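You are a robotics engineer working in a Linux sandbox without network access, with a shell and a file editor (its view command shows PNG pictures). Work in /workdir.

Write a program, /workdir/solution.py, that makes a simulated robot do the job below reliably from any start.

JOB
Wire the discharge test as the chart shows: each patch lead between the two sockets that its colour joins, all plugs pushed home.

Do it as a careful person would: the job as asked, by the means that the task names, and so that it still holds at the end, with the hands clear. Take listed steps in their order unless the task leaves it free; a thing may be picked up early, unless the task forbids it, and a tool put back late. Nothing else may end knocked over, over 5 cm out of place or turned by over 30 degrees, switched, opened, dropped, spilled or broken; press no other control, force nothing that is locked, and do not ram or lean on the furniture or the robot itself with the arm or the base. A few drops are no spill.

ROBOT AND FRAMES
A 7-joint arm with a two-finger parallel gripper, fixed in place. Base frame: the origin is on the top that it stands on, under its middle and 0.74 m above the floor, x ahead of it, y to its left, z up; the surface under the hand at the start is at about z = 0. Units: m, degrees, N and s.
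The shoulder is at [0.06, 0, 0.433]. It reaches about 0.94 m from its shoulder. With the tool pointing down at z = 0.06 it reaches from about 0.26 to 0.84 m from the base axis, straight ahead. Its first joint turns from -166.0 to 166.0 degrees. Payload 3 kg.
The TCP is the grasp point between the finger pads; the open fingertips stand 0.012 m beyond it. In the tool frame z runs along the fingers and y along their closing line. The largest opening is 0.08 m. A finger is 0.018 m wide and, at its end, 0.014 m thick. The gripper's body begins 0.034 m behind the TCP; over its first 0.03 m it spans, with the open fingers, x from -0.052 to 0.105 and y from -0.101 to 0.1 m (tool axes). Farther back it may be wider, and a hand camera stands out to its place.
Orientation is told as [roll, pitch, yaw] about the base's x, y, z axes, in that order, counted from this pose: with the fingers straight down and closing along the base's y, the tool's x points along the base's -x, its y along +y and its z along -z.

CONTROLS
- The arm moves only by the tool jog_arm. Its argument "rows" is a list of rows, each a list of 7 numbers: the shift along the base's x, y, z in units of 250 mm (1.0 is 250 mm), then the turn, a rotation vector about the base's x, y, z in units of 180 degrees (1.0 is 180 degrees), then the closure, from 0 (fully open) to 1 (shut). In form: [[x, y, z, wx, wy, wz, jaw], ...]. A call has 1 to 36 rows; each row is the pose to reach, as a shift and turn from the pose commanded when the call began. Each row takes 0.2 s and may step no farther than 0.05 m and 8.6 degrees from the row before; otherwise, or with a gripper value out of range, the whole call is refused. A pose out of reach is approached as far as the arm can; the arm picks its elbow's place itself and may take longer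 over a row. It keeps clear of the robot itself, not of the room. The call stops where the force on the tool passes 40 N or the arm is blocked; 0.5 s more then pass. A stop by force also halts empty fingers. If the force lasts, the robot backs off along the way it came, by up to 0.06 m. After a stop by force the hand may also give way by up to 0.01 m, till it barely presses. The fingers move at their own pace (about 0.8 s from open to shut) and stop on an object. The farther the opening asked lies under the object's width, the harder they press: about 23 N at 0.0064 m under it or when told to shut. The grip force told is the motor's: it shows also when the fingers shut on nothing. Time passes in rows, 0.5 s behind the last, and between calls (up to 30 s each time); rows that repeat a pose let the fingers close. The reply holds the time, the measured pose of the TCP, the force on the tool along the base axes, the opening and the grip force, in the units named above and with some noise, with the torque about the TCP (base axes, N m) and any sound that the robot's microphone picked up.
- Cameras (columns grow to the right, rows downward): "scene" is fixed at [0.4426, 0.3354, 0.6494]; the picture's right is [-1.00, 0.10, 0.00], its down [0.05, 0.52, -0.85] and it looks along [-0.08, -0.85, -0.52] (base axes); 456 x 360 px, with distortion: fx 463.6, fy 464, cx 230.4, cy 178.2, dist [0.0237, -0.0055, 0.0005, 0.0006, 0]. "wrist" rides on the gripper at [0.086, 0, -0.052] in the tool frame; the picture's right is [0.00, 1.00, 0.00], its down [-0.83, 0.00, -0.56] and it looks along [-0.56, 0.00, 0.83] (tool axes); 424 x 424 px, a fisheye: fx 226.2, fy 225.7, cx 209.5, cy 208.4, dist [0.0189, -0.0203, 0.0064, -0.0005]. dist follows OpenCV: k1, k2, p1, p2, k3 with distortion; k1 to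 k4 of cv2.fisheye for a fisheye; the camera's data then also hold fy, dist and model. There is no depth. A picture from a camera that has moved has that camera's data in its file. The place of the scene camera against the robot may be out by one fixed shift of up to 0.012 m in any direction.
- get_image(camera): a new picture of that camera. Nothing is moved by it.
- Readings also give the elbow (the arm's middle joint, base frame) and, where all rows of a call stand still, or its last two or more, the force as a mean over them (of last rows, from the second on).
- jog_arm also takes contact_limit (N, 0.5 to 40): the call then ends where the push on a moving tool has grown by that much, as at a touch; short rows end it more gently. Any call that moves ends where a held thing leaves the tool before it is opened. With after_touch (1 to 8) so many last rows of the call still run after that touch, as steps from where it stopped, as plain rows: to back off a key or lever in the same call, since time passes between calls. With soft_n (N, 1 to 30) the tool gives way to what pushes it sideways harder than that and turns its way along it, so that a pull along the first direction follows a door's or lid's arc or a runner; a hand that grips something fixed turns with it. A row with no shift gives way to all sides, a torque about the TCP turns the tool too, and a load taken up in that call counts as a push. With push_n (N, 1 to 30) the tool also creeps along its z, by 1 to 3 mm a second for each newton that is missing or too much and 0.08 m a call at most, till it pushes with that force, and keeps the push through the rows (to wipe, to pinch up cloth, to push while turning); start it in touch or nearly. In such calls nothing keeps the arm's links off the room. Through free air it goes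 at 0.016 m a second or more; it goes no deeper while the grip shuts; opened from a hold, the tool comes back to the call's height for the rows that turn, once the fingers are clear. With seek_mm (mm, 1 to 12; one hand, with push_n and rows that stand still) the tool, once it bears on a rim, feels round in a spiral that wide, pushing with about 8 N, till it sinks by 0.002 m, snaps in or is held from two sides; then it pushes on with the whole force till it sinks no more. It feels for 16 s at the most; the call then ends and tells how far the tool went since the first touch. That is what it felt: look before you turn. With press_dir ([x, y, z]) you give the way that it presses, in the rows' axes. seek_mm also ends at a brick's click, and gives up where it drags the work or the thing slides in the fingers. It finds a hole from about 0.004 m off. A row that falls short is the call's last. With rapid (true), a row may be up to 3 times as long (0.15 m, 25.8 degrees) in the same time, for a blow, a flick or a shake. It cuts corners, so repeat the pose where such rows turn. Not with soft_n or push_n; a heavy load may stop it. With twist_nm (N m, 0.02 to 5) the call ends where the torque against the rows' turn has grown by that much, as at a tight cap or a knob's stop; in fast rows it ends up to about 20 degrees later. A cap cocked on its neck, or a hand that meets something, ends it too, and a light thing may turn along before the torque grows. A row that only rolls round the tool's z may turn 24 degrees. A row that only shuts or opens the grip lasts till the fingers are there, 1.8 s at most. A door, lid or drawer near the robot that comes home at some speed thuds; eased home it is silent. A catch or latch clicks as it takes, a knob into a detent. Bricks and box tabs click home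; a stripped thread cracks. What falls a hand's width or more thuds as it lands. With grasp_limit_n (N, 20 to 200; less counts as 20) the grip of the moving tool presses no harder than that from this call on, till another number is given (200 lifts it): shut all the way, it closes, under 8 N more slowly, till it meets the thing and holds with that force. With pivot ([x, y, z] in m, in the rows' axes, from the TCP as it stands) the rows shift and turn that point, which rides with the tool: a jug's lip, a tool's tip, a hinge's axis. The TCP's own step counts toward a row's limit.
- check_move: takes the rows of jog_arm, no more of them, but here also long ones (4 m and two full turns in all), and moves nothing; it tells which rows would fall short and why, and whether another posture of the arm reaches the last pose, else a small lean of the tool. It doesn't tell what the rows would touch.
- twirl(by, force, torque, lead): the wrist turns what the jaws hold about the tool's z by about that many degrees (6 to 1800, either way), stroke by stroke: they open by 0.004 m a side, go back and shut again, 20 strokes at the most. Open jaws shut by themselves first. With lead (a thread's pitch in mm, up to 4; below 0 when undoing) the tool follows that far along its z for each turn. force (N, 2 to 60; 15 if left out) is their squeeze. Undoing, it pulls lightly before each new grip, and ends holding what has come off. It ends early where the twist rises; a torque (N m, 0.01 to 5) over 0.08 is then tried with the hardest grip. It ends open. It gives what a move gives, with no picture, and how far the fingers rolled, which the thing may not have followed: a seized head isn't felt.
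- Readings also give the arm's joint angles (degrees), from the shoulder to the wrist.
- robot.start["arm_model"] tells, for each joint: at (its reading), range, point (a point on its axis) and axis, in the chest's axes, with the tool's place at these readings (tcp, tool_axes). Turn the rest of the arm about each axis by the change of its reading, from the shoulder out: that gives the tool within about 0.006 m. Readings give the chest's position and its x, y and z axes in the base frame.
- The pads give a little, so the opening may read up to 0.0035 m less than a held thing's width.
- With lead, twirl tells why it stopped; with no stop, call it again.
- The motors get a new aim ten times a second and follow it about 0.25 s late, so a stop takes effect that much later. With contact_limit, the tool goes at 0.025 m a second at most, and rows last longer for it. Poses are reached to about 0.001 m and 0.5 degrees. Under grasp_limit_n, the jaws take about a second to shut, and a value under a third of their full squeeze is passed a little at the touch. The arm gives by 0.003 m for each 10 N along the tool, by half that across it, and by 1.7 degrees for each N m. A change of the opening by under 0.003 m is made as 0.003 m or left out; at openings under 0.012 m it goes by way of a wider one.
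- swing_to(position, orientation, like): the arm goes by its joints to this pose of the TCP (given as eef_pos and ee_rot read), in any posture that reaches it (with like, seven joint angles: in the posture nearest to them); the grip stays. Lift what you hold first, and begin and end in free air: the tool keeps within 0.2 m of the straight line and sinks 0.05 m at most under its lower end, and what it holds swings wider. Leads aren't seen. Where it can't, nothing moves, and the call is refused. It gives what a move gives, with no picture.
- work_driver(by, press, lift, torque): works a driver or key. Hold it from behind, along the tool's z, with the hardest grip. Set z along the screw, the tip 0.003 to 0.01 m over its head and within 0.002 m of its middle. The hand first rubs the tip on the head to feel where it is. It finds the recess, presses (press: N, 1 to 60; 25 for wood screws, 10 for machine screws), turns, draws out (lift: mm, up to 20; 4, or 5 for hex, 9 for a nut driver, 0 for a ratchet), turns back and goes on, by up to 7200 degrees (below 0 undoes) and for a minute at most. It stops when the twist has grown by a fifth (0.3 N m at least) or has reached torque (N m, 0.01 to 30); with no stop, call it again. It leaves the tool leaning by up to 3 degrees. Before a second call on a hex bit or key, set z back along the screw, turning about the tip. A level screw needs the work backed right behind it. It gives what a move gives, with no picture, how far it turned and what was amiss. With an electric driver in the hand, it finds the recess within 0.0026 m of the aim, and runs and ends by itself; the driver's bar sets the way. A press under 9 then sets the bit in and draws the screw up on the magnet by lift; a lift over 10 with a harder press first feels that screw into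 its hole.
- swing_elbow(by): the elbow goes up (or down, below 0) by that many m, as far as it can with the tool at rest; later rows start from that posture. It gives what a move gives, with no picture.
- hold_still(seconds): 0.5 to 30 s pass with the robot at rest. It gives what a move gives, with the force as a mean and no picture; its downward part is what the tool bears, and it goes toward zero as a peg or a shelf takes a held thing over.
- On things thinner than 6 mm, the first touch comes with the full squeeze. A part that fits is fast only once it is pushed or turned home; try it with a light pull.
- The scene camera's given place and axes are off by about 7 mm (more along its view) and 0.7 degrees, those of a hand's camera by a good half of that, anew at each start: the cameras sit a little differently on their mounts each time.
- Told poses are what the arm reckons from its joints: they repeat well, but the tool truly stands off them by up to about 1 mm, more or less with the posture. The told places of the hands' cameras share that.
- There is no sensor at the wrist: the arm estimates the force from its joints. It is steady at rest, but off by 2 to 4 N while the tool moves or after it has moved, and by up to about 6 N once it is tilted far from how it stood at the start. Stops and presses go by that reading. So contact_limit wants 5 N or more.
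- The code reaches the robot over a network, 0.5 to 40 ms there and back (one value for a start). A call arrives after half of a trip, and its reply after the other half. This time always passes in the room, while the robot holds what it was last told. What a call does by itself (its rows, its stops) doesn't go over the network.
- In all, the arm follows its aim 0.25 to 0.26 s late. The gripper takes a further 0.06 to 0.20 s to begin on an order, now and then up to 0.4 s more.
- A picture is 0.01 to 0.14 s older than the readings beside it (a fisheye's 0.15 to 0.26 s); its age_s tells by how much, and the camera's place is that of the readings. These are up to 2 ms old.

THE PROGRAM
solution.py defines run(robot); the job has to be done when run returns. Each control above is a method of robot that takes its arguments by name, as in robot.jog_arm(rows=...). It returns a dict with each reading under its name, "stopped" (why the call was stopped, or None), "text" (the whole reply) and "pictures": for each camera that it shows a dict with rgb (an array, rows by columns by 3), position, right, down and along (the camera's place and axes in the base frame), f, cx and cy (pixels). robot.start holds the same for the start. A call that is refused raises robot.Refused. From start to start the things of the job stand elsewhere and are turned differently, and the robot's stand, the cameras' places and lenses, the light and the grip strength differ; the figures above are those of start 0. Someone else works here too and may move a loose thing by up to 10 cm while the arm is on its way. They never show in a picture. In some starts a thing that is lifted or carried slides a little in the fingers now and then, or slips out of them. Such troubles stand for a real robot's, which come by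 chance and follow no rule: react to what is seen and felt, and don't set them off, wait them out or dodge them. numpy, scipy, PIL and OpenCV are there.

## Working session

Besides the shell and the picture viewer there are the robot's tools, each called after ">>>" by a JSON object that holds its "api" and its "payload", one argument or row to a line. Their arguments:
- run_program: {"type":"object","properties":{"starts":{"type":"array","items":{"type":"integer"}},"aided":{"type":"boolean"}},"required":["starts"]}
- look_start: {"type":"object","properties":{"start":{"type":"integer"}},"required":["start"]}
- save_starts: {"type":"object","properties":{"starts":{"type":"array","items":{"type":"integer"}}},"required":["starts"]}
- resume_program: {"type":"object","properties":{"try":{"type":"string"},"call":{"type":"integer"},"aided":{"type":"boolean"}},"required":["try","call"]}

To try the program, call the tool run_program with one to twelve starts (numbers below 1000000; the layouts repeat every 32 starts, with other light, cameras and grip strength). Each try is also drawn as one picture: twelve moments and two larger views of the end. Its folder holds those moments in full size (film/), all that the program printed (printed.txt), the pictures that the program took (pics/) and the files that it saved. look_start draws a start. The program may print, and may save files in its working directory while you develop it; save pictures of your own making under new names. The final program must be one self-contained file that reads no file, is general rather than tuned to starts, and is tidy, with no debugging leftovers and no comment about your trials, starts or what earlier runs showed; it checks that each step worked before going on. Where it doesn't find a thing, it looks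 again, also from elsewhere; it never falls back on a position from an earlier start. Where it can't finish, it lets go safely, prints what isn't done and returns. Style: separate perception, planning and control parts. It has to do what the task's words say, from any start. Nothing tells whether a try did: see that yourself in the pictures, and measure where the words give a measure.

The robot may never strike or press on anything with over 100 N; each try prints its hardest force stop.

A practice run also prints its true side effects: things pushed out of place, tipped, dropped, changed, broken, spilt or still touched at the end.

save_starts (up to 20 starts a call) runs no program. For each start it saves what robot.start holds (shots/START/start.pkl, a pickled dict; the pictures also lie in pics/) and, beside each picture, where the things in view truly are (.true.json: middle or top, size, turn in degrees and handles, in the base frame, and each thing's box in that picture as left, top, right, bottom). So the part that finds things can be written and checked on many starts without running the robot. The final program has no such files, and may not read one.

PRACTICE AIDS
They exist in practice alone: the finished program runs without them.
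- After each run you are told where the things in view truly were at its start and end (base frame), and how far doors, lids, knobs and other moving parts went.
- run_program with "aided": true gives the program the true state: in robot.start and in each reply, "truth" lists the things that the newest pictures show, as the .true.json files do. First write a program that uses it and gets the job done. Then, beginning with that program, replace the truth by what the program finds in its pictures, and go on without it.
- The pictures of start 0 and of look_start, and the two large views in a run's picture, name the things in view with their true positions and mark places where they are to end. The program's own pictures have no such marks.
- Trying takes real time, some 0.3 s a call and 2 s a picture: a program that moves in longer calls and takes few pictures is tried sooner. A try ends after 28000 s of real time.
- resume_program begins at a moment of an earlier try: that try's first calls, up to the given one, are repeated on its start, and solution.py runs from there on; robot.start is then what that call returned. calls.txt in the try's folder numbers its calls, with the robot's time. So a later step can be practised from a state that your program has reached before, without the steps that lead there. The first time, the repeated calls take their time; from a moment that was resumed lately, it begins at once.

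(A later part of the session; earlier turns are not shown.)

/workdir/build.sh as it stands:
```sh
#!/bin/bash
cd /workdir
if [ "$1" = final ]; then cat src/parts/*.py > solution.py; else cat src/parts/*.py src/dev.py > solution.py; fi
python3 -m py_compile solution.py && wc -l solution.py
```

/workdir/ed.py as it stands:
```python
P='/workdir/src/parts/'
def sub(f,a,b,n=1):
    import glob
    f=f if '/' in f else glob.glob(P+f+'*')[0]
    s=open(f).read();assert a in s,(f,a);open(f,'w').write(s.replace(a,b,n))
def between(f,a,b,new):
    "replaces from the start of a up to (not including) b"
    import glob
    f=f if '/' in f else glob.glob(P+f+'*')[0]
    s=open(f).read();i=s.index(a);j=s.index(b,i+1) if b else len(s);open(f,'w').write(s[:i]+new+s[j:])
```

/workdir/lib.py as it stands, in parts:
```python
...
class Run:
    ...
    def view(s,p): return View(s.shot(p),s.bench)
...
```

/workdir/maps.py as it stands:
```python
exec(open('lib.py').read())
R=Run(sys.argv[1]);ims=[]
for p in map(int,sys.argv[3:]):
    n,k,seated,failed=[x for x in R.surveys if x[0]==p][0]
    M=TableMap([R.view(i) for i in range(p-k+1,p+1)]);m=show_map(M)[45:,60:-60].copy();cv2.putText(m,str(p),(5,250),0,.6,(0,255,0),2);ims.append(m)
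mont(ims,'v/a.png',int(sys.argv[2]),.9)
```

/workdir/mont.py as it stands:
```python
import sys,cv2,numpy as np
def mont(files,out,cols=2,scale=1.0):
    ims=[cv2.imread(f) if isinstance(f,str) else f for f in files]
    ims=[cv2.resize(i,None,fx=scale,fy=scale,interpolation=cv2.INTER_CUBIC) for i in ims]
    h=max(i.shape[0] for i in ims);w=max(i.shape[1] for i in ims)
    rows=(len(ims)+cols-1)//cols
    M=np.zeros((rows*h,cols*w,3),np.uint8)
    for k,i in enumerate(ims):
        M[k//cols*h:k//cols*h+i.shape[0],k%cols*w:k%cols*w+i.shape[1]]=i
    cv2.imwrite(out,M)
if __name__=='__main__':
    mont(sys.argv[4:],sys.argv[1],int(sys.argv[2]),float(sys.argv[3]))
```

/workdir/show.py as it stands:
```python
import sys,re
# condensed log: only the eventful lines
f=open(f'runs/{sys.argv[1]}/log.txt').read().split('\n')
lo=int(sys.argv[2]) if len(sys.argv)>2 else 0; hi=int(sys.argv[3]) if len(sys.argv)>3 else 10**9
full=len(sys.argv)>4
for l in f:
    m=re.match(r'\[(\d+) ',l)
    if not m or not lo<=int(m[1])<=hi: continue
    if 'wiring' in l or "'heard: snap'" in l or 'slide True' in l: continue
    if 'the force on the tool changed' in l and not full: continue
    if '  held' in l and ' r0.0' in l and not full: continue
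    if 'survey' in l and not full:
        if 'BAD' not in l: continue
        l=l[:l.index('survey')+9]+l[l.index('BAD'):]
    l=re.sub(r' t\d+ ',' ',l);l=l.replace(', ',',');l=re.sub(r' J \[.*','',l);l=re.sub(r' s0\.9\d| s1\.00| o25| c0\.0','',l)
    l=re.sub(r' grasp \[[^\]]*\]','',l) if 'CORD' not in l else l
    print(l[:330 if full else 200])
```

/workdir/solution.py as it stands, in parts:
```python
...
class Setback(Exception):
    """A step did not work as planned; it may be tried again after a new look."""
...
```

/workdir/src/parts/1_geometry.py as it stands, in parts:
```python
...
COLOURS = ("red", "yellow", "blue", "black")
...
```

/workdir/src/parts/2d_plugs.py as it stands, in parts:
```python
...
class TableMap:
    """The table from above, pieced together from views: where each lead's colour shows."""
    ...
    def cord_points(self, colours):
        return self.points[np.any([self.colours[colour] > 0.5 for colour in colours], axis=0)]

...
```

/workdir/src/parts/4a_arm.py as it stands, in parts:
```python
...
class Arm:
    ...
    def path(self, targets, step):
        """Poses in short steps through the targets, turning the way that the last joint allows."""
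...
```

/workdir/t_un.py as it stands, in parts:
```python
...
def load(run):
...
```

```bash
cd /workdir && cat src/parts/4a_arm.py
```

```text
# ======================================================================================
# Control
# ======================================================================================


class Arm:
    """Moves the tool through poses of the bench frame and keeps track of what was commanded."""

    ROWS_PER_CALL = 20

    def __init__(self, robot):
        self.robot = robot
        self.frame = Frame()
        self.reply = robot.start
        self.opening = FULL_OPENING
        self.aim = self.told_place()
        self.cut_short = False

    def told_place(self):
        """The measured position and axes of the tool in the base frame."""
        turn = Rotation.from_euler("xyz", self.reply["ee_rot"], degrees=True)
        return np.array(self.reply["eef_pos"]), turn.as_matrix() @ FINGERS_DOWN

    def in_bench(self, position, axes):
        return Pose.of(self.frame.from_base(position), self.frame.axes.T @ axes)

    @property
    def pose(self):
        """The commanded pose."""
        return self.in_bench(*self.aim)

    @property
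    def measured(self):
        return self.in_bench(*self.told_place())

    @property
    def force(self):
        return np.array(self.reply["force"]) @ self.frame.axes

    @property
    def width(self):
        return self.reply["grip_width"]

    def path(self, targets, step):
        """Poses in short steps through the targets, turning the way that the last joint allows."""
        def numbers(pose, last_joint):
            yaw = wrapped(pose.yaw, azimuth(pose.position, self.frame) - last_joint)
            return np.array([*pose.position, yaw, pose.roll, pose.pitch])

        start, poses = numbers(self.pose, self.reply["joint angles"][6]), []
        for target in targets:
            change = numbers(target, LAST_JOINT_MIDDLE) - start
            count = 1 + int(max(np.linalg.norm(change[:3]) / step, np.linalg.norm(change[3:]) / 7.5))
            between = start + np.outer(np.arange(1, count + 1) / count, change)
            poses += [off_the_shoulder(Pose(row[:3], *row[3:]), self.frame) for row in between]
            start = between[-1]
        return poses

    def rows(self, poses):
        position, axes = self.aim
        return [[*((self.frame.to_base(pose.position) - position) / 0.25).tolist(),
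                 *(Rotation.from_matrix(self.frame.axes @ pose.axes @ axes.T).as_rotvec() / np.pi).tolist(),
                 float(1.0 - self.opening / FULL_OPENING)] for pose in poses]

    def can_reach(self, poses):
        return "would fall short" not in self.robot.check_move(rows=self.rows(poses))["text"]

    def jog(self, poses, **options):
        try:
            self.reply = self.robot.jog_arm(rows=self.rows(poses), **options)
        except self.robot.Refused as refusal:
            raise Setback(f"a move was refused ({refusal})") from refusal
        self.cut_short = bool(self.reply["stopped"]) or "out of reach" in self.reply["text"]
        if self.cut_short or "push_n" in options:
            self.aim = self.told_place()
        else:
            self.aim = self.frame.to_base(poses[-1].position), self.frame.axes @ poses[-1].axes

    def push(self, *targets, step=0.03, rest=1, **options):
        """Goes through the targets; tells whether it did so without a stop and without falling short."""
        poses = self.path(targets, step)
        poses += poses[-1:] * rest
        for first in range(0, len(poses), self.ROWS_PER_CALL):
            self.jog(poses[first:first + self.ROWS_PER_CALL], **options)
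            if self.cut_short:
                return False
        return True

    def move(self, *targets, **options):
        """Goes through free air to the last of the targets, and checks that it got there."""
        for attempt in range(2):
            went = self.push(*targets[-attempt:], **options)
            if went and np.linalg.norm(self.measured.position - self.pose.position) < 0.0025:
                return
            if self.reply["stopped"]:
                raise Setback("the arm was stopped on its way")
            self.aim = self.told_place()
        raise Setback("the arm didn't reach its aim")

    def settle(self, pose):
        """Goes to a pose, then takes out what the arm lags behind it."""
        self.move(pose, step=0.02)
        for _ in range(2):
            self.push(self.pose.shifted(pose.position - self.measured.position))

    def rise(self, height):
        if self.pose.position[2] < height - 0.001:
            self.push(self.pose.at_height(height), step=0.025, rest=0)

    def unwind(self, pose):
        """If the arm has wound itself up, swings it into its usual posture at this free, upright pose."""
        joints = self.reply["joint angles"]
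        if abs(joints[2]) < 70.0 and abs(joints[4]) < 85.0:
            return
        self.push(replace(self.pose, position=pose.position))
        position, yaw = self.frame.to_base(pose.position), wrapped(self.frame.heading + pose.yaw)
        heading = bearing(position - SHOULDER)
        usual = [float(heading), 10.0, 0.0, 135.0, 0.0, 35.0, float(wrapped(heading - yaw))]
        with suppress(self.robot.Refused):
            self.reply = self.robot.swing_to(position=position.tolist(), orientation=[0.0, 0.0, float(yaw)], like=usual)
            self.aim = self.told_place()

    def set_opening(self, opening):
        self.opening = opening
        self.jog([self.pose] * 5)

    def shoot(self, camera="wrist"):
        picture = self.robot.get_image(camera=camera)["pictures"][camera]
        return Shot(picture, *self.told_place(), self.width)
```

```bash
cd /workdir && python3 show.py 038_start56 0 380 | grep -v -E "held|press|SWING"; grep -o "p[0-9]*\] survey" runs/038_start56/log.txt | tr '\n' ' '; echo; python3 show.py 038_start53 0 800 | grep -v -E "held|press|SWING"
```

```text
[36 p13] rolls [0,0,0,0,0,0,0,-5]
[43 p16] STEP yel[-154,147,7]h11 y11 -> [-242,156] y0 cost 4.2
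[62 p20] STEP yel[-157,92,7]h12 y12 c0.2 -> [-267,0] y0 cost 2.1
[81 p24] STEP bla[-47,-189,4]h-2 y-2 c0.4 -> socket 7 cost 1.4
[113 p29] STEP bla[-39,322,4]h-1 y-1 LEAN7,0 -> [-80,250] y0 cost 3.5
[132 p33] STEP bla[-76,252,4]h-29 y-29 -> socket 0 cost 1.0
[162 p38] STEP red[-133,-135,5]h-35 y-35 -> [-162,-125] y0 cost 11.2
[181 p42] STEP red[-99,-84,5]h-23 y-23 -> [-192,31] y0 cost 9.7
[200 p46] survey 3 BAD red[-164,10,9]h99r-5s0.94 true red[-163,9,2]h99r-16
[200 p46] STEP red[-127,-143,5]h-43 y-43 -> [-217,-62] y0 cost 8.0
[219 p50] survey 3 BAD red[-162,9,10]h87r-5s0.95 true red[-161,7,3]h88r-18
[219 p50] STEP red[-162,9,10]h87r-5 y97 o28 c0.6 -> [-192,94] y0 cost 7.4
[238 p54] survey 3 BAD red[-198,107,12]h-11r-14s0.84 true red[-195,112,11]h-44r-23 yel[-239,152,6]h29s0.78 true yel[-238,150,11]h28r3
[238 p54] STEP red[-185,-77,7]h-40 y-40 c0.2 -> [-217,62] y0 cost 5.3
[257 p58] survey 3 BAD red[-198,106,8]h23r-4s0.89 true red[-198,110,8]h-6r-7 red[-241,62,15]h-142r-10s0.76 true red[-238,61,17]h43r8
[257 p58] STEP blu[-127,-17,6]h-22 y-22 -> [-107,-125] y0 cost 4.2
[276 p62] survey 3 BAD red[-196,105,10]h23s0.88 true red[-193,115,7]h-48r-3
[276 p62] STEP blu[-86,24,6]h28 y28 -> [-107,-62] y0 cost 3.0
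[295 p66] survey 3 BAD red[-196,105,7]h23s0.88 true red[-193,115,7]h-48r-3
[295 p66] STEP blu[-103,-124,5]h-6 y-6 -> socket 6 cost 2.0
[325 p71] survey 3 BAD red[-196,105,8]h23s0.89 true red[-193,115,7]h-48r-3
[325 p71] STEP blu[-98,-66,6]h37 y37 -> socket 5 cost 1.0
[355 p76] survey 3 BAD red[-196,105,7]h23s0.89 true red[-193,115,7]h-48r-3
[355 p76] STEP red[-249,69,9]h51r4 s0.86 y51 c0.2 -> [-107,31] y0 cost 3.3
[374 p80] survey 3 BAD red[-105,20,16]h19r-25s0.99 true red[-105,28,12]h-40r-26 red[-155,86,11]h102r-10s0.86 true red[-157,85,3]h86r-23
[374 p80] STEP red[-155,86,11]h102r-10 s0.86 y102 LEAN-7,-2 c0.2 -> socket 1 cost 2.4
p16] survey p20] survey p24] survey p29] survey p33] survey p38] survey p42] survey p46] survey p50] survey p54] survey p58] survey p62] survey p66] survey p71] survey p76] survey p80] survey p91] survey p97] survey p106] survey p110] survey p114] survey p119] survey 
[36 p13] rolls [0,0,0,0,0,0,0,-5]
[43 p16] STEP bla[-108,262,4]h5 y5 -> socket 0 cost 1.0
[73 p21] STEP yel[-183,-5,6]h-10 y-10 -> socket 4 cost 2.3
[103 p26] STEP yel[-157,47,7]h51r3 y51 c0.2 -> socket 3 cost 1.2
[133 p31] STEP red[-75,-188,6]h9 y9 -> [-132,-188] y0 cost 4.0
[152 p35] STEP red[-89,-125,6]h-0 y-0 -> [-217,-31] y0 cost 3.2
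[171 p39] STEP red[-160,-161,6]h-19 y-19 -> [-267,-94] y0 cost 1.5
[190 p43] STEP blu[-80,147,7]h18 y18 -> [-132,156] y0 cost 12.0
[209 p47] STEP blu[-125,156,6]h19 y19 -> [-162,156] y0 cost 11.9
[228 p51] STEP blu[-99,96,8]h11 y11 -> [-217,31] y0 cost 10.7
[247 p55] STEP blu[-153,154,7]h25 y25 -> [-162,94] y0 cost 9.6
[266 p59] STEP blu[-209,29,6]h-22 y-22 -> [-162,-94] y0 cost 8.8
[285 p63] STEP blu[-152,78,8]h43 y43 -> [-217,31] y0 cost 6.7
[304 p67] STEP blu[-167,-85,6]h-12 y-12 -> [-192,-156] y0 cost 5.6
[323 p71] STEP blu[-202,22,7]h51 y51 c0.3 -> [-132,-94] y0 cost 3.8
[342 p75] STEP blu[-188,-155,6]h-17 y-17 -> socket 6 cost 2.0
[373 p80] STEP blu[-103,-77,6]h24 y24 o19 c0.1 -> socket 5 cost 1.1
[403 p85] STEP red[-212,-38,6]h23 y23 -> [-217,31] y0 cost 8.9
[422 p89] STEP red[-134,-120,6]h-4 grasp [-174,-117] y0 o16 c0.4 -> [-251,-138] y0 CORD cost 7.9
[427 p90]   table [-174.6 -117.    12.6] [-2.  0.  2.]
[440 p93] STEP red[-141,-124,6]h-4r2 grasp [-180,-120] y-7 o16 c0.4 -> [-260,-120] y-7 CORD cost 7.9
[446 p94]   table [-180.1 -120.    12.3] [-4. -1.  2.]
[454 p94]    ! ['r as the arm can: row 6 (row 6: joint 5,6 at its end (1 is at the shoulder); short by 0.03 m and 1.0 degrees)'] [-154,-55,208] [-3.  0. -0.] 0.0799
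[460 p97] STEP red[-158,-127,5]h-7 s0.81 y-7 LEAN0,-8 c2.4 -> [-215,-125] y0 cost 7.8
[465 p98] PRINT Setback: the jaws stand at 3.0 mm
[473 p101] STEP red[-141,-131,5]h-7r4 grasp [-192,-126] y-8 o16 c0.5 -> [-272,-126] y-8 CORD cost 7.9
[478 p102]   table [-192.  -126.4   12.5] [-2. -0. -1.]
[492 p105] STEP red[-224,-140,5]h-20 y-20 -> [-217,-31] y0 cost 5.3
[511 p109] STEP red[-222,28,6]h1 y1 -> [-217,156] y0 cost 4.8
[530 p113] STEP red[-209,-22,6]h-43 y-43 c0.2 -> [-107,94] y0 cost 3.2
[549 p117] STEP red[-215,167,7]h54 y54 c0.2 -> socket 1 cost 2.2
[598 p122] STEP red[-89,83,7]h-27r2 y-27 -> socket 2 cost 1.0
[628 p127] STEP bla[-65,-248,5]h4 grasp [-237,-213] y117 o16 c1.6 -> [-237,-163] y117 CORD cost 4.0
[634 p128]   table [-237.  -212.5   12.5] [-2. -1.  1.]
[649 p131] STEP bla[-77,-241,4]h-15 grasp [-219,-210] y150 o16 c1.4 -> [-284,31] y150 CORD cost 3.8
[655 p132]   table [-219.5 -210.1   12.3] [-4. -2. -0.]
[671 p135] survey 3 BAD bla[-354,-45,8]h-133s0.81 true bla[-217,-68,3]h-46r-13
[671 p135] STEP bla[-354,-45,8]h-133 s0.81 y47 -> [-265,-31] y180 cost 3.5
[673 p136] PRINT Setback: the plug isn't where it was seen
[692 p145] STEP bla[-216,-71,6]h-44r-17 s0.87 y-34 LEAN8,9 o28 c0.4 -> socket 7 cost 1.4
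[709 p147]   slide False [7.  0.1 0. ] [-33.  -6.   5.] roll-5 pitch-6
[719 p148]   feel True [19.2 -0.3 -2.7] [-5. -1. -0.] roll-5 pitch-1
[736 p152] gaps {0: 0.4,1: -0.2,2: 0.3,3: -0.2,4: -0.1,5: 0.1,6: 0.1,7: -0.1}
[737 p152] PRINT All leads are wired as the chart shows.
[737 p152] truth red[-17,158,36]h-0 red[-17,93,36]h-0 yel[-17,33,36]h-0 yel[-17,-32,36]h-0 blu[-17,-92,36]h1 blu[-17,-156,36]h-0 bla[4,-217,36]h180 bla[-17,218,36]h-0
```

```bash
cd /workdir && python3 maps.py 038_start56 3 38 42 46 50 54 58
```

```text
(no output)
```

View /workdir/v/a.png

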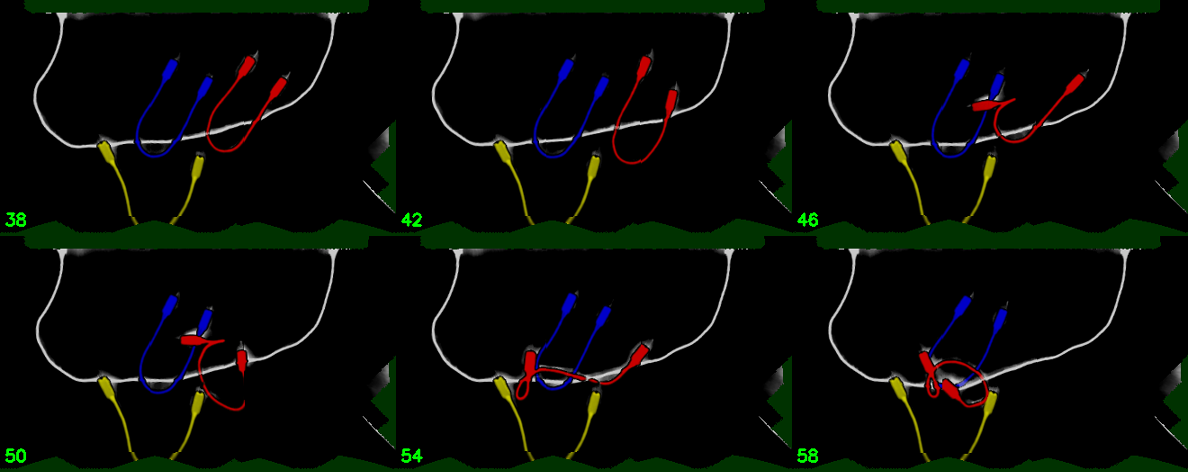

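```bash
cd /workdir && ls runs | sed 's/_start.*//' | sort | uniq -c | tr '\n' ' '; echo; cat lib.py; sed -n 1,232p src/parts/2d_plugs.py
```

```text
      1 002       1 003       1 004       1 005       1 006       1 007       1 008       1 009       1 010       1 011      10 012       1 013       2 014       1 015       4 016       4 017       4 018       1 019       6 020       8 021       1 022       6 023       1 024       8 025       1 026       1 027       1 028       1 029       1 030       1 031       8 032      12 033       3 034      10 035       5 036       1 037       6 038 
import pickle,glob,time,sys,numpy as np
from mont import mont
DBG={}
for _f in sorted(glob.glob('/workdir/src/parts/*.py')): exec(compile(open(_f).read(),_f,'exec'))
GS=[0,2,3,4,5,7,9,11,13,14]
def gathered(s):
    o,h,out=pickle.load(open(f'runs/012_start{s}/gather.pkl','rb'))
    return Frame(o[0],o[1],h),[(x[0],Shot(*x[1:5]),x[5]) for x in out]
def bgr(a): return np.ascontiguousarray(a[...,::-1])
def bench_for(s):
    o,h,S,m=pickle.load(open('v/benches.pkl','rb'))[s];return Bench(Frame(o[0],o[1],h),S,m)
def true_plugs(truth,b):
    out=[]
    for x in truth:
        if 'plug' in x['name']:
            h=wrapped(x['yaw']+90-b.frame.heading);rise=x['tilt']-90
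            out.append(Plug(x['name'].split()[0],b.frame.from_base(np.array(x['centre']))-.0105*direction(h),h,rise))
    return out
def show_map(M,plugs=(),truth=()):
    C=M.colours
    m=np.dstack([C['blue']+C['black'],C['yellow']+C['black'],C['red']+C['yellow']+C['black']])
    m=(np.clip(m,0,1)*200).astype(np.uint8);m[~M.seen]=(0,50,0);m=np.ascontiguousarray(m[::-1,::-1])
    px=lambda p:(int((M.y[-1]-p[1])/M.CELL),int((M.x[-1]-p[0])/M.CELL))
    for p in plugs: cv2.arrowedLine(m,px(p.along(-.016)),px(p.along(.036)),(0,255,0),1)
    for p in truth: cv2.circle(m,px(p.centre),2,(255,0,255),-1)
    return m
def crop(view,plug,img=None,half=40,k=4,outline=True):
    c=view.project(plug.centre).astype(int);im=bgr(view.rgb) if img is None else cv2.cvtColor((img*255).astype(np.uint8),cv2.COLOR_GRAY2BGR)
    im=cv2.copyMakeBorder(im,300,300,300,300,0)[c[1]-half+300:c[1]+half+300,c[0]-half+300:c[0]+half+300]
    im=cv2.resize(im,None,fx=k,fy=k,interpolation=cv2.INTER_CUBIC)
    if outline:
      for part in PLUG_PARTS:
        q=(view.project(plug.centre+part@plug.axes.T)-c+half+.5)*k-.5
        cv2.polylines(im,[cv2.convexHull((q*16).astype(np.int32))],True,(0,255,0),1,cv2.LINE_AA,4)
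    return im
import json,os
class Run:
    def __init__(s,name):
        s.d=glob.glob(f'runs/{name}')[0];b,s.meta,s.surveys=pickle.load(open(s.d+'/meta.pkl','rb'))
        s.files=sorted(glob.glob(s.d+'/pics/*.png'),key=lambda f:int(os.path.basename(f).split("_")[0]))[-len(s.meta):]
        s.bench=Bench(Frame(b[0][0],b[0][1],b[1]),b[2],b[3])
    def shot(s,p):
        "p counts from 1 as in the log"
        n,pic,tcp,ax,op,tr=s.meta[p-1];f=s.files[p-1]
        return Shot({**pic,'rgb':cv2.imread(f)[...,::-1].copy()},tcp,ax,op)
    def view(s,p): return View(s.shot(p),s.bench)
    def truth(s,p): return true_plugs(s.meta[p-1][5] or [],s.bench)
    def tcp(s,p): return s.bench.frame.from_base(s.meta[p-1][2])
def mm(v): return np.round(np.array(v)*1000,1).tolist()
def pd(p): return f"{p.colour[:3]}{mm(p.centre)}h{p.heading:.0f}r{p.rise:.0f}s{p.score:.2f}"
def any_bench(s):
    B=pickle.load(open('v/benches.pkl','rb'))
    if s in B: return bench_for(s)
    f=glob.glob(f'runs/017_start{s}/bench.pkl')
    if f:
        o,h,S,m=pickle.load(open(f[0],'rb'));return Bench(Frame(o[0],o[1],h),S,m)
    st=pickle.load(open(f'shots/{s}/start.pkl','rb'));return Bench(find_row(st['pictures']['scene']))
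def start_truth(s):
    out={}
    for c in ('scene','wrist'):
        d=json.load(open(f'shots/{s}/pics/000_{c}.true.json'))
        for x in d.get('things',d): out[(x['name'],tuple(x['centre']))]=x
    return list(out.values())
W={'red': [1, 2], 'yellow': [3, 4], 'blue': [5, 6], 'black': [0, 7]}
def planner(R,p):
    n,k,seated,failed=[x for x in R.surveys if x[0]==p][0];seated=set(seated)
    sitting=[seated_plug(c,R.bench.sockets[s]) for c in COLOURS for s in seated&set(W[c])]
    M=TableMap([R.view(i) for i in range(p-k+1,p+1)],sitting)
    loose=[q for c in COLOURS for q in M.loose_plugs(c)[:len(set(W[c])-seated)]]
    return Planner(R.bench,W,seated,loose,M,Experience([Pose(a,b) for a,b in failed]))
def desc(st):
    if st is None: return None
    f=lambda v:np.round(np.array(v[:2])*1000).astype(int).tolist();g=st.grasp.pose
    return f"{st.plug.colour} {f(st.plug.centre)} h{st.plug.heading:.0f} y{g.yaw:.0f} lean{g.roll:.0f},{g.pitch:.0f} c{st.grasp.cost:.1f} -> "+(f"socket {st.socket}" if st.socket is not None else f"{f(st.release.position)}")+(f' CORD at {f(g.position)}' if st.by_cord else '')+f" cost {st.cost:.1f}"

# ---- Plugs and cords -------------------------------------------------------------------


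def plug_parts():
    """The corners of a plug's convex parts in its own axes: body, sleeve and the cord's start."""
    def tube(*rings):
        return np.array([(x, *(width / 2 * direction(angle)[:2])) for x, width in rings for angle in range(0, 360, 30)])

    back, corner = -PLUG_LENGTH / 2, np.array([PLUG_LENGTH, PLUG_WIDTH, PLUG_WIDTH]) / 2
    faces = corner - PLUG_BEVEL * (1.0 - np.eye(3))
    return [np.vstack([grid(*np.column_stack([-face, face])) for face in faces]),
            tube((back, 0.0095), (back - SLEEVE_LENGTH, 0.0055)),
            tube((back - SLEEVE_LENGTH, CORD_WIDTH), (back - SLEEVE_LENGTH - 0.022, CORD_WIDTH))]


PLUG_PARTS = plug_parts()
RISE_OFFSET = -2.0  # the rise that the outline of a level plug between the fingers suggests


def outline_distance(view, plug, pixels):
    """How many pixels each of these lies outside the plug's outline (below 0 inside it)."""
    distances, axes = [], plug.axes
    for part in PLUG_PARTS:
        corners = view.project(plug.centre + part @ axes.T)
        hull = corners[cv2.convexHull(corners.astype(np.float32), returnPoints=False).ravel()]
        normals = (np.roll(hull, -1, axis=0) - hull) @ np.array([[0.0, -1.0], [1.0, 0.0]])
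        normals /= np.linalg.norm(normals, axis=1, keepdims=True) + 1e-9
        distances.append((pixels @ normals.T - (hull * normals).sum(1)).max(1))
    return np.min(distances, axis=0)


def pixels_round(view, plug, margin):
    """The pixels on a plug and within a margin (m) round it."""
    reach = max(3.0, margin * view.focal[0] / np.linalg.norm(plug.centre - view.position))
    corners = view.project(plug.centre + np.vstack(PLUG_PARTS[:2]) @ plug.axes.T)
    size = np.array(view.rgb.shape[1::-1])
    low, high = np.clip([corners.min(0) - reach, corners.max(0) + reach], 0, size).astype(int)
    pixels = grid(np.arange(low[0], high[0]), np.arange(low[1], high[1]))
    return pixels[outline_distance(view, plug, pixels) < reach]


def fit_plug(plug, evidence, spread):
    """Fits a plug's outline to pictures, and scores the fit (1 is best, 0 if too little shows).

    evidence holds (view, how much each pixel has the plug's colour, which pixels count).
    spread tells how far the plug may be from the guess: along its pin, across it, in height,
    in heading and in rise; a 0 keeps that figure."""
    spread = np.array([*spread, 0.7])
    free, guess = spread > 0, plug

    def changed(values):
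        change = np.zeros(6)
        change[free] = values * spread[free]
        centre = guess.centre + turned(guess.heading * UP) @ change[:3]
        swell = np.tanh(change[5])
        return replace(guess, centre=centre, heading=guess.heading + change[3], rise=guess.rise + change[4]), swell

    def misfit(values):
        candidate, swell = changed(values)
        errors = [(0.5 - 0.5 * np.tanh(outline_distance(view, candidate, pixels) - swell) - seen) * weight
                  for view, pixels, seen, weight in patches]
        return np.concatenate([*errors, values])

    values = np.zeros(free.sum())
    for margin in (0.006, 0.004):
        patches = []
        for view, colour, counts in evidence:
            pixels = pixels_round(view, plug, margin)
            counted = pixels[counts[pixels[:, 1], pixels[:, 0]]]
            if len(counted) > max(60, 0.4 * len(pixels)):
                patches.append((view, counted, colour[counted[:, 1], counted[:, 0]], 8.0 / len(pixels) ** 0.25))
        if not patches:
            return replace(plug, score=0.0)
        values = least_squares(misfit, values, max_nfev=15, xtol=1e-3, ftol=1e-3).x
        plug, swell = changed(values)

    scores = []
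    for view, pixels, seen, _ in patches:
        distance = outline_distance(view, plug, pixels) - swell
        inside, outside = seen[distance < -1.0], seen[distance > 1.0]
        scores.append(inside.mean() - outside.mean() if min(len(inside), len(outside)) > 10 else 0.0)
    return replace(plug, score=float(np.mean(sorted(scores)[-2:])))


def best_fit(guesses, evidence, spread):
    return max((fit_plug(guess, evidence, spread) for guess in guesses), key=lambda fit: fit.score)


def seated_plug(colour, socket):
    """A plug as it sits in the socket at this place."""
    return Plug(colour, socket - PLUG_LENGTH / 2 * AHEAD)


def seat_gap(views, colour, socket):
    """How far the plug in a socket is from home, or None if the views show no plug there."""
    home = seated_plug(colour, socket)
    views = sorted(views, key=lambda view: abs(view.position[1] - socket[1]))[:2]
    evidence = [(view, view.colours[colour] ** 3, view.table & ~view.covered(colour, 0.008)) for view in views]
    guesses = [replace(home, centre=home.along(-gap)) for gap in (0.001, 0.01)]
    best = best_fit(guesses, evidence, (0.005, 0.0007, 0.0, 1.5, 0.0))
    gap = home.centre[0] - best.centre[0]
    return gap if best.score > 0.55 and abs(best.centre[1] - socket[1]) < 0.003 and -0.007 < gap < PIN_LENGTH else None


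def held_plug(view, guess):
    """How a plug lies between the fingers, given a guess."""
    counts = view.table if guess.colour == "black" else view.before_table
    guesses = [replace(guess, centre=guess.centre + shift * UP, rise=rise)
               for shift, rise in grid([-0.002, 0.002], [10.0, 0.0, -12.0, -24.0])]
    plug = best_fit(guesses, [(view, view.colours[guess.colour], counts)], (0.001, 0.001, 0.002, 1.5, 8.0))
    return replace(plug, rise=plug.rise - RISE_OFFSET)


class Cord:
    """The points of a cord, each with its heading and with the way along the cord from a plug."""

    def __init__(self, points, start):
        tree = cKDTree(points)
        points = np.array([points[near].mean(0) for near in tree.query_ball_point(points, 0.005)]).reshape(-1, 2)
        self.points = np.vstack([start[:2], np.unique(np.round(points / 0.003), axis=0) * 0.003])
        offsets = (self.points[:, None] - self.points) @ [1, 1j]
        gaps = np.abs(offsets)
        _, self.previous = dijkstra(gaps + 6.0 * np.maximum(gaps - 0.012, 0.0), indices=0, return_predecessors=True)
        self.lengths = np.array([link_lengths(self.way(index)).sum() for index in range(len(gaps))])
        near = gaps < 0.014
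        spread = (near * offsets ** 2).sum(1)
        self.headings = np.degrees(np.angle(spread)) / 2
        straight = np.abs(spread) > 0.8 * (near * gaps ** 2).sum(1)
        self.is_plain = straight & (near.sum(1) >= 7) & (np.abs((near * offsets).sum(1)) < 0.003 * near.sum(1))

    def way(self, index):
        indices = [index]
        while indices[-1] > 0:
            indices.append(self.previous[indices[-1]])
        return self.points[indices]

    def course(self, index):
        """Evenly spaced points from this one back to the plug."""
        way = self.way(index)
        gone = np.append(0.0, np.cumsum(link_lengths(way)))
        marks = np.linspace(0.0, gone[-1], 2 + int(gone[-1] / 0.045))
        return np.column_stack([np.interp(marks, gone, coordinate) for coordinate in way.T])


class TableMap:
    """The table from above, pieced together from views: where each lead's colour shows."""

    CELL = 0.0015

    def __init__(self, views, seated=()):
        self.views = views
        self.x, self.y = (np.arange(low, high, self.CELL) for low, high in WORK_AREA.T)
        points = grid(self.x, self.y, [0.004]).reshape(len(self.x), len(self.y), 3)
        self.points = points[..., :2]
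        usable = [view.table & ~self.pixels_of(view, seated) for view in views]
        steepness = np.array([(view.sample(mask.astype(np.float32), points) > 0.99) * view.position[2]
                              / np.linalg.norm(points - view.position, axis=2) for view, mask in zip(views, usable)])
        self.seen = steepness.max(0) > 0.4
        self.evidence, self.colours = {}, {}
        for colour in COLOURS:
            images = [view.on_table(colour) for view in views]
            layers = np.array([view.sample(image, points) for view, image in zip(views, images)])
            self.colours[colour] = np.take_along_axis(layers, steepness.argmax(0)[None], 0)[0] * self.seen
            counts = [mask & ~view.covered(colour) for view, mask in zip(views, usable)]
            self.evidence[colour] = list(zip(views, images, counts))

    @staticmethod
    def pixels_of(view, plugs):
        mask = np.zeros(view.table.shape, bool)
        for plug in plugs:
            pixels = pixels_round(view, plug, 0.003)
            mask[pixels[:, 1], pixels[:, 0]] = True
        return mask

    def value(self, layer, points):
        cells = (points[..., :2] - WORK_AREA[0]) / self.CELL
        return map_coordinates(layer, [cells[..., 0], cells[..., 1]], order=1)

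    def cord_points(self, colours):
        return self.points[np.any([self.colours[colour] > 0.5 for colour in colours], axis=0)]

    def joins(self, plugs):
        """Whether a cord shows all the way between these plugs, so that no other one lies on it."""
        pieces = cv2.connectedComponents((self.colours[plugs[0].colour] > 0.35).astype(np.uint8))[1]
        cells = [np.round((plug.centre[:2] - WORK_AREA[0]) / self.CELL).astype(int) for plug in plugs]
        return len({pieces[tuple(np.clip(cell, 0, np.array(pieces.shape) - 1))] for cell in cells}) == 1

    def trace_cord(self, colour, start):
        return Cord(self.cord_points([colour]), start)

    def plug_guesses(self, colour):
        """Places and headings, best first, at which the map shows something like a plug."""
        layer = self.colours[colour]
        kernel = disc(0.011 / self.CELL).astype(np.float32)
        spots = self.points[::2, ::2][cv2.filter2D(layer, -1, kernel / kernel.sum())[::2, ::2] > 0.6]
        headings = np.arange(-180.0, 180.0, 12.0)

        def values(along, across):
            offsets = (grid(along, across) @ [1, 1j]) * np.exp(1j * np.radians(headings))[:, None]
            return self.value(layer, spots[:, None, None] + np.dstack([offsets.real, offsets.imag]))

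        scores = (values(np.linspace(-0.014, 0.014, 6), [-0.004, 0.0, 0.004]).mean(2)
                  - values(np.linspace(-0.02, 0.024, 7), [-0.012, 0.012]).mean(2)
                  - 0.3 * values([0.022, 0.026], [-0.004, 0.0, 0.004]).mean(2)
                  + 0.2 * values([-0.022, -0.027], [-0.002, 0.0, 0.002]).max(2)
                  + 0.2 * values([-0.045], np.linspace(-0.015, 0.015, 13)).max(2)
                  - 0.2 * values([0.045], np.linspace(-0.012, 0.012, 11)).max(2))
        guesses = []
        while len(guesses) < 4 and scores.size and scores.max() > 0.7:
            spot, heading = np.unravel_index(scores.argmax(), scores.shape)
            guesses.append(Plug(colour, np.append(spots[spot], PLUG_WIDTH / 2), headings[heading]))
            scores[np.linalg.norm(spots - spots[spot], axis=1) < 0.012] = 0.0
        return guesses

    def loose_plugs(self, colour):
        """The plugs of this colour that lie on the table, the surest first."""
        fits = [fit_plug(guess, self.evidence[colour], (0.006, 0.006, 0.002, 15.0, 2.5))
                for guess in self.plug_guesses(colour)]
        plugs = []
        for fit in sorted(fits, key=lambda plug: -plug.score):
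            if fit.score > 0.6 and all(np.linalg.norm(fit.centre - plug.centre) > 0.0125 for plug in plugs):
                plugs.append(fit)
        return plugs

    def cord_end(self, colour, start):
        """A guess at a plug that doesn't show: the end of its cord that is farthest from start."""
        points = self.cord_points([colour])
        if len(points) < 40:
            return None
        cord = Cord(points, points[0] if start is None else start)
        return Plug(colour, np.append(cord.points[cord.lengths.argmax()], PLUG_WIDTH / 2))
```

```bash
cd /workdir && nproc && cat > t_coil.py <<'EOF'
exec(open('lib.py').read())
import re
from multiprocessing import Pool
PL=re.compile(r'(red|yel|blu|bla)\[(-?\d+), (-?\d+), (-?\d+)\]h(-?\d+)(?:r(-?\d+))?')
def one(d):
    name=os.path.basename(d);out=[]
    try: R=Run(name)
    except Exception as e: return []
    if not R.surveys: return []
    L=open(d+'/log.txt').read().split('\n')
    ev=[]
    for l in L:
        m=re.match(r'\[\d+ t\d+ p(\d+)\] (survey|STEP|PRINT Setback)(.*)',l)
        if m: ev.append((int(m[1]),m[2],m[3]))
    for i,(p,k,t) in enumerate(ev):
        if k!='STEP' or 'CORD' in t or t.startswith((' bla',' None')) or i+1>=len(ev) or ev[i+1][1]!='survey': continue
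        m=PL.search(t);c=m[1];pos=np.array([int(m[j]) for j in (2,3,4)]);h=int(m[5]);rise=int(m[6] or 0)
        g=re.search(r'-> (?:socket (\d)|\[(-?\d+), (-?\d+)\] y(-?\d+))',t)
        if not g: continue
        goal=np.array([int(g[2]),int(g[3])]) if g[2] else R.bench.sockets[int(g[1]),:2]*1000-[18,0]
        def plugs(text): return [(x[1],np.array([int(x[j]) for j in (2,3,4)]),int(x[5]),int(x[6] or 0)) for x in PL.finditer(text.split('BAD')[0])]
        before,after=plugs(ev[i-1][2]),plugs(ev[i+1][2])
        try:
            n,kk,seated,failed=[x for x in R.surveys if x[0]==p][0]
            M=TableMap([R.view(j) for j in range(p-kk+1,p+1)])
        except Exception as e: continue
        pts={col[:3]:(M.cord_points([col])[::3]*1000).astype(np.float32) for col in COLOURS}
        out.append(dict(run=name,p=p,pn=ev[i+1][0],c=c,pos=pos,h=h,rise=rise,goal=goal,socket=g[1],before=before,after=after,pts=pts,seated=seated))
    return out
ds=[d for d in sorted(glob.glob('runs/0[23]*_start*')) if os.path.exists(d+'/log.txt') and os.path.exists(d+'/meta.pkl')]
with Pool(os.cpu_count()) as P: res=sum(P.map(one,ds,1),[])
pickle.dump(res,open('v/moves.pkl','wb'));print(len(ds),len(res))
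EOF
OMP_NUM_THREADS=1 timeout 570 python3 t_coil.py
```

```text
2
68 850
```

```bash
cd /workdir && cat > t_coil2.py <<'EOF'
import pickle,numpy as np
from scipy.spatial import cKDTree
M=pickle.load(open('v/moves.pkl','rb'))
D=lambda a:np.array([np.cos(np.radians(a)),np.sin(np.radians(a))])
def bad(ps,c): return any(abs(r)>=9 or p[2]>=11 or abs(h)>85 for k,p,h,r in ps if k==c)
rows=[]
for m in M:
    c=m['c']
    if bad(m['before'],c): continue
    own=[x for x in m['before'] if x[0]==c and np.linalg.norm(x[1]-m['pos'])>5]
    if not own: continue
    partner=own[0];mv=m['goal']-m['pos'][:2]
    push=-mv@D(m['h']);span=np.linalg.norm(m['goal']-partner[1][:2])
    o=m['pts'][c];dist=lambda a,b: cKDTree(b).query(a)[0] if len(b) and len(a) else np.full(len(a),999.)
    far=o[np.min([np.linalg.norm(o-q[:2],axis=1) for q in (m['pos'],partner[1])],0)>35]
    black=dist(far,m['pts']['bla']).min(initial=999)
    others=np.vstack([m['pts'][k] for k in ('red','yel','blu') if k!=c])
    side=far[np.linalg.norm(far-m['pos'][:2],axis=1)<np.linalg.norm(far-partner[1][:2],axis=1)]
    sw=np.vstack([side+f*mv for f in (0,.1,.2,.3,.4,.5)])
    short=dist(sw,others).min(initial=999)
    rows.append((bad(m['after'],c),push,span,black,short,np.linalg.norm(mv),m,partner))
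print(len(rows),sum(r[0] for r in rows))
for r in rows:
    if r[0]:
        m=r[6];print(m['run'],m['p'],m['c'],m['pos'][:2],m['h'],'->',np.round(m['goal']),m['socket'],'partner',r[7][1][:2],r[7][2],'push %.0f span %.0f black %.0f short %.0f'%r[1:5],'|',' '.join(f"{p.tolist()}h{h}r{rr}" for k,p,h,rr in m['after'] if k==m['c']))
A=np.array([r[:6] for r in rows],float)
for lo,hi in ((-300,0),(0,40),(40,70),(70,100),(100,125),(125,300)):
    s=(A[:,1]>=lo)&(A[:,1]<hi)
    print(lo,hi,*[f"{n}: {int(A[s&t,0].sum())}/{(s&t).sum()}" for n,t in (('free',(A[:,3]>6)&(A[:,4]>6)),('black',(A[:,3]<=6)&(A[:,4]>6)),('short',(A[:,3]>6)&(A[:,4]<=6)),('both',(A[:,3]<=6)&(A[:,4]<=6)))])
EOF
python3 t_coil2.py
```

```text
655 32
020_start10 24 red [ -95 -116] -7 -> [-242  -62] None partner [-155    3] 28 push 152 span 109 black 3 short 63 | [-179, 3, 8]h-12r0 [-236, -65, 11]h-27r2
020_start10 36 red [-180  -57] -67 -> [-242   62] None partner [-233  -76] -65 push 134 span 138 black 3 short 18 | [-222, -74, 9]h-104r-8 [-233, 68, 7]h91r0
020_start10 84 red [-193  161] 39 -> [-18. 158.] 1 partner [-98  96] 18 push -134 span 101 black 5 short 22 | [-115, 141, 21]h-147r-19
020_start11 28 red [-161  -70] 21 -> [-267   62] None partner [-241  -95] 31 push 52 span 159 black 2 short 20 | [-264, 61, 12]h1r-10 [-320, 52, 9]h-44r0
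020_start15 65 red [-255    2] -53 -> [-18.  92.] 2 partner [-192  156] 0 push -70 span 185 black 4 short 47 | [-173, 192, 6]h93r0
021_start11 93 red [-213  -20] -45 -> [-107   94] None partner [-214  154] 14 push 6 span 123 black 4 short 53 | [-111, 92, 8]h34r0 [-260, 60, 5]h87r0
021_start12 27 red [-192  -94] -1 -> [-242  -62] None partner [-239 -161] -6 push 51 span 99 black 3 short 66 | [-239, -165, 8]h-16r2 [-243, -64, 11]h1r3
021_start2 15 red [-159  -65] -27 -> [-242    0] None partner [-195 -119] -30 push 103 span 128 black 2 short 1 | [-195, -119, 7]h-34r0 [-209, -13, 11]h-7r-14
022_start2 3 red [-159  -65] -28 -> [-242    0] None partner [-196 -119] -30 push 104 span 128 black 0 short 3 | [-192, -121, 9]h-31r-6 [-197, -19, 13]h-6r-18
023_start1 15 red [-126  -93] -12 -> [-217  -62] None partner [-142 -156] -13 push 95 span 120 black 3 short 3 | [-150, -153, 7]h-1r0 [-214, -55, 11]h30r0
023_start1 65 red [-238   60] 16 -> [-162  156] None partner [-216   -2] 11 push -100 span 167 black 18 short 112 | [-206, 7, 8]h-47r2 [-160, 159, 11]h4r3
023_start2 38 red [-173 -134] -49 -> [-192  -31] None partner [-103   30] 9 push 90 span 108 black 2 short 1 | [-109, 49, 7]h23r0 [-180, -10, 12]h-31r-7
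023_start2 95 yel [-224   50] 12 -> [-162  -31] None partner [-273   69] 82 push -44 span 149 black 3 short 999 | [-160, -28, 8]h-21r-2 [-261, 68, 7]h86r0
025_start34 15 red [-159  -66] -27 -> [-242    0] None partner [-195 -119] -30 push 104 span 128 black 0 short 2 | [-218, -9, 12]h-8r-14 [-194, -118, 7]h-35r0
025_start34 84 red [-218  -32] 11 -> [-192   62] None partner [-216  -94] 2 push -43 span 158 black 2 short 85 | [-202, -90, 8]h-53r-6 [-185, 56, 13]h20r-11
025_start36 93 yel [-230   -1] -16 -> [-132  -31] None partner [-249   77] 62 push -102 span 159 black 3 short 118 | [-173, -16, 8]h-7r0 [-248, 75, 7]h86r-2
032_start33 15 red [-126  -94] -12 -> [-217  -62] None partner [-142 -156] -13 push 96 span 120 black 0 short 2 | [-151, -153, 6]h1r0 [-214, -53, 11]h31r0
032_start34 21 red [-159  -66] -28 -> [-242    0] None partner [-195 -119] -30 push 104 span 128 black 0 short 1 | [-194, -118, 8]h-35r0 [-213, -9, 12]h-7r-14
032_start44 69 red [-260 -144] -45 -> [-217  -31] None partner [-265   32] 16 push 49 span 79 black 54 short 125 | [-261, 51, 8]h56r0 [-215, -30, 11]h39r-10
032_start44 77 red [-239    2] -56 -> [-18.  93.] 2 partner [-192  152] 16 push -49 span 184 black 3 short 44 | [-114, 159, 7]h135r0
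033_start47 50 blu [-128  -26] -53 -> [ -82 -125] None partner [-66  29] -46 push -107 span 155 black 12 short 34 | [-79, -125, 7]h-12r0 [-125, 102, 8]h87r0
033_start65 19 red [-153 -151] 0 -> [-242 -125] None partner [-213  -65] 17 push 89 span 67 black 6 short 85 | [-239, -125, 7]h6r0 [-212, -66, 11]h24r5
033_start66 15 red [-160  -66] -28 -> [-242    0] None partner [-196 -120] -30 push 103 span 129 black 0 short 3 | [-194, -118, 7]h-35r0 [-213, -10, 12]h-6r-13
033_start67 64 red [-191   63] 2 -> [-162  156] None partner [-216    2] -1 push -32 span 163 black 5 short 85 | [-160, 160, 11]h5r0 [-206, 8, 8]h-48r2
033_start72 49 yel [-110   69] -2 -> [-217  -31] None partner [-158  126] -5 push 103 span 168 black 2 short 66 | [-147, 111, 11]h18r-10 [-188, -37, 9]h-16r0
033_start72 57 red [-203  -94] -15 -> [-267    0] None partner [-239 -126] 6 push 86 span 129 black 2 short 15 | [-236, -127, 7]h-2r3 [-260, 5, 13]h28r3
033_start98 38 red [-172 -134] -49 -> [-192  -31] None partner [-103   28] 8 push 91 span 107 black 2 short 1 | [-109, 48, 8]h22r0 [-176, -10, 11]h-32r-7
036_start21 89 red [-259  -99] -58 -> [-217    0] None partner [-191   63] 1 push 62 span 68 black 5 short 102 | [-191, 86, 7]h47r0 [-218, 4, 14]h-3r-19
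036_start24 16 red [-98 -83] -33 -> [-192  -62] None partner [-133 -135] -36 push 90 span 94 black 2 short 28 | [-131, -134, 8]h-38r0 [-172, -79, 12]h-3r-7
036_start24 74 red [-227 -151] -39 -> [-217  -94] None partner [-259  -53] -53 push 28 span 59 black 3 short 99 | [-204, -99, 12]h9r-13 [-261, -66, 8]h-52r0
038_start56 42 red [-99 -84] -23 -> [-192   31] None partner [-155 -130] -13 push 131 span 165 black 3 short 14 | [-127, -143, 5]h-43r0 [-164, 10, 9]h99r-5
038_start56 76 red [-249   69] 51 -> [-107   31] None partner [-196  105] 23 push -60 span 116 black 2 short 2 | [-105, 20, 16]h19r-25 [-155, 86, 11]h102r-10
-300 0 free: 2/81 black: 7/153 short: 0/12 both: 1/49
0 40 free: 0/25 black: 2/35 short: 0/4 both: 0/15
40 70 free: 1/22 black: 3/53 short: 0/2 both: 0/14
70 100 free: 0/41 black: 3/52 short: 0/11 both: 4/18
100 125 free: 0/5 black: 1/18 short: 0/3 both: 5/5
125 300 free: 0/12 black: 3/19 short: 0/5 both: 0/1
```

```bash
cd /workdir && python3 - <<'EOF'
exec(open('/workdir/ed.py').read())
sub('4a','''raise Setback("the arm was stopped on its way")''','''raise Setback(f"the arm was stopped on its way ({self.reply['stopped']})")''')
EOF
./build.sh final && awk 'length>120' solution.py | wc -l && (python3 -m pyflakes solution.py 2>/dev/null || echo "no pyflakes"); grep -n -E "open\(|truth|pickle|import " solution.py; cp solution.py v/final_039.py; sed -n 1,60p solution.py
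```

```text
1826 solution.py
0
no pyflakes
9:import itertools
10:from collections import Counter
11:from contextlib import suppress
12:from dataclasses import dataclass, field, replace
14:import cv2
15:import numpy as np
16:from scipy.ndimage import map_coordinates
17:from scipy.optimize import least_squares, minimize
18:from scipy.sparse.csgraph import dijkstra
19:from scipy.spatial import cKDTree
20:from scipy.spatial.transform import Rotation
"""Wires the discharge test as its chart shows.

The program finds the row of boxes, measures their sockets, reads the chart, and then
repeats one cycle till all plugs are home: look over the table, plan one step, do it.

Places are told in the bench frame: its origin lies on the table under the middle of the
boxes' fronts, x points into the sockets, y along the row and z up. Units: m, degrees, N.
"""
import itertools
from collections import Counter
from contextlib import suppress
from dataclasses import dataclass, field, replace

import cv2
import numpy as np
from scipy.ndimage import map_coordinates
from scipy.optimize import least_squares, minimize
from scipy.sparse.csgraph import dijkstra
from scipy.spatial import cKDTree
from scipy.spatial.transform import Rotation

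# ======================================================================================
# Geometry: frames, and the sizes of the things and of the robot
# ======================================================================================

AHEAD, LEFT, UP = np.eye(3)
FINGERS_DOWN = np.diag([-1.0, 1.0, -1.0])
COLOURS = ("red", "yellow", "blue", "black")

BOX_PITCH = 0.125
BOX_HEIGHT = 0.067
SOCKET_HEIGHT = 0.036
SOCKET_OFFSETS = np.array([(1.5 - k // 2) * BOX_PITCH + (0.5 - k % 2) * 0.06 for k in range(8)])
ROW_OF_BOXES = np.array([[0.0, -0.246, 0.0], [0.1, 0.246, BOX_HEIGHT]])
RAIL = np.array([[-0.003, -0.28, 0.0], [0.1, 0.28, 0.006]])
WORK_AREA = np.array([[-0.38, -0.42], [0.08, 0.42]])

PLUG_LENGTH = 0.032
PLUG_WIDTH = 0.013
PLUG_BEVEL = 0.0017
PIN_LENGTH = 0.02
SLEEVE_LENGTH = 0.009
CORD_WIDTH = 0.0036
SHORT_CORD, LONG_CORD = 0.3, 0.8

FULL_OPENING = 0.08
FINGER_WIDTH = 0.018
FINGER_THICKNESS = 0.014
FINGER_OVERHANG = 0.012
HAND_HEIGHT = 0.034                         # of the gripper's body over the TCP
SHOULDER = np.array([0.06, 0.0, 0.433])
WRIST_HEIGHT, WRIST_OFFSET = 0.207, 0.088   # of the wrist's middle, from the TCP along and across the tool
WRIST_RANGE = (0.23, 0.717)                 # of its distance from the shoulder
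ROBOT_PLATE = np.array([[-0.19, -0.135, 0.0], [0.16, 0.215, 0.1]])


def direction(angle):
    """The level unit vector with this heading."""
    return np.array([np.cos(np.radians(angle)), np.sin(np.radians(angle)), 0.0])
```

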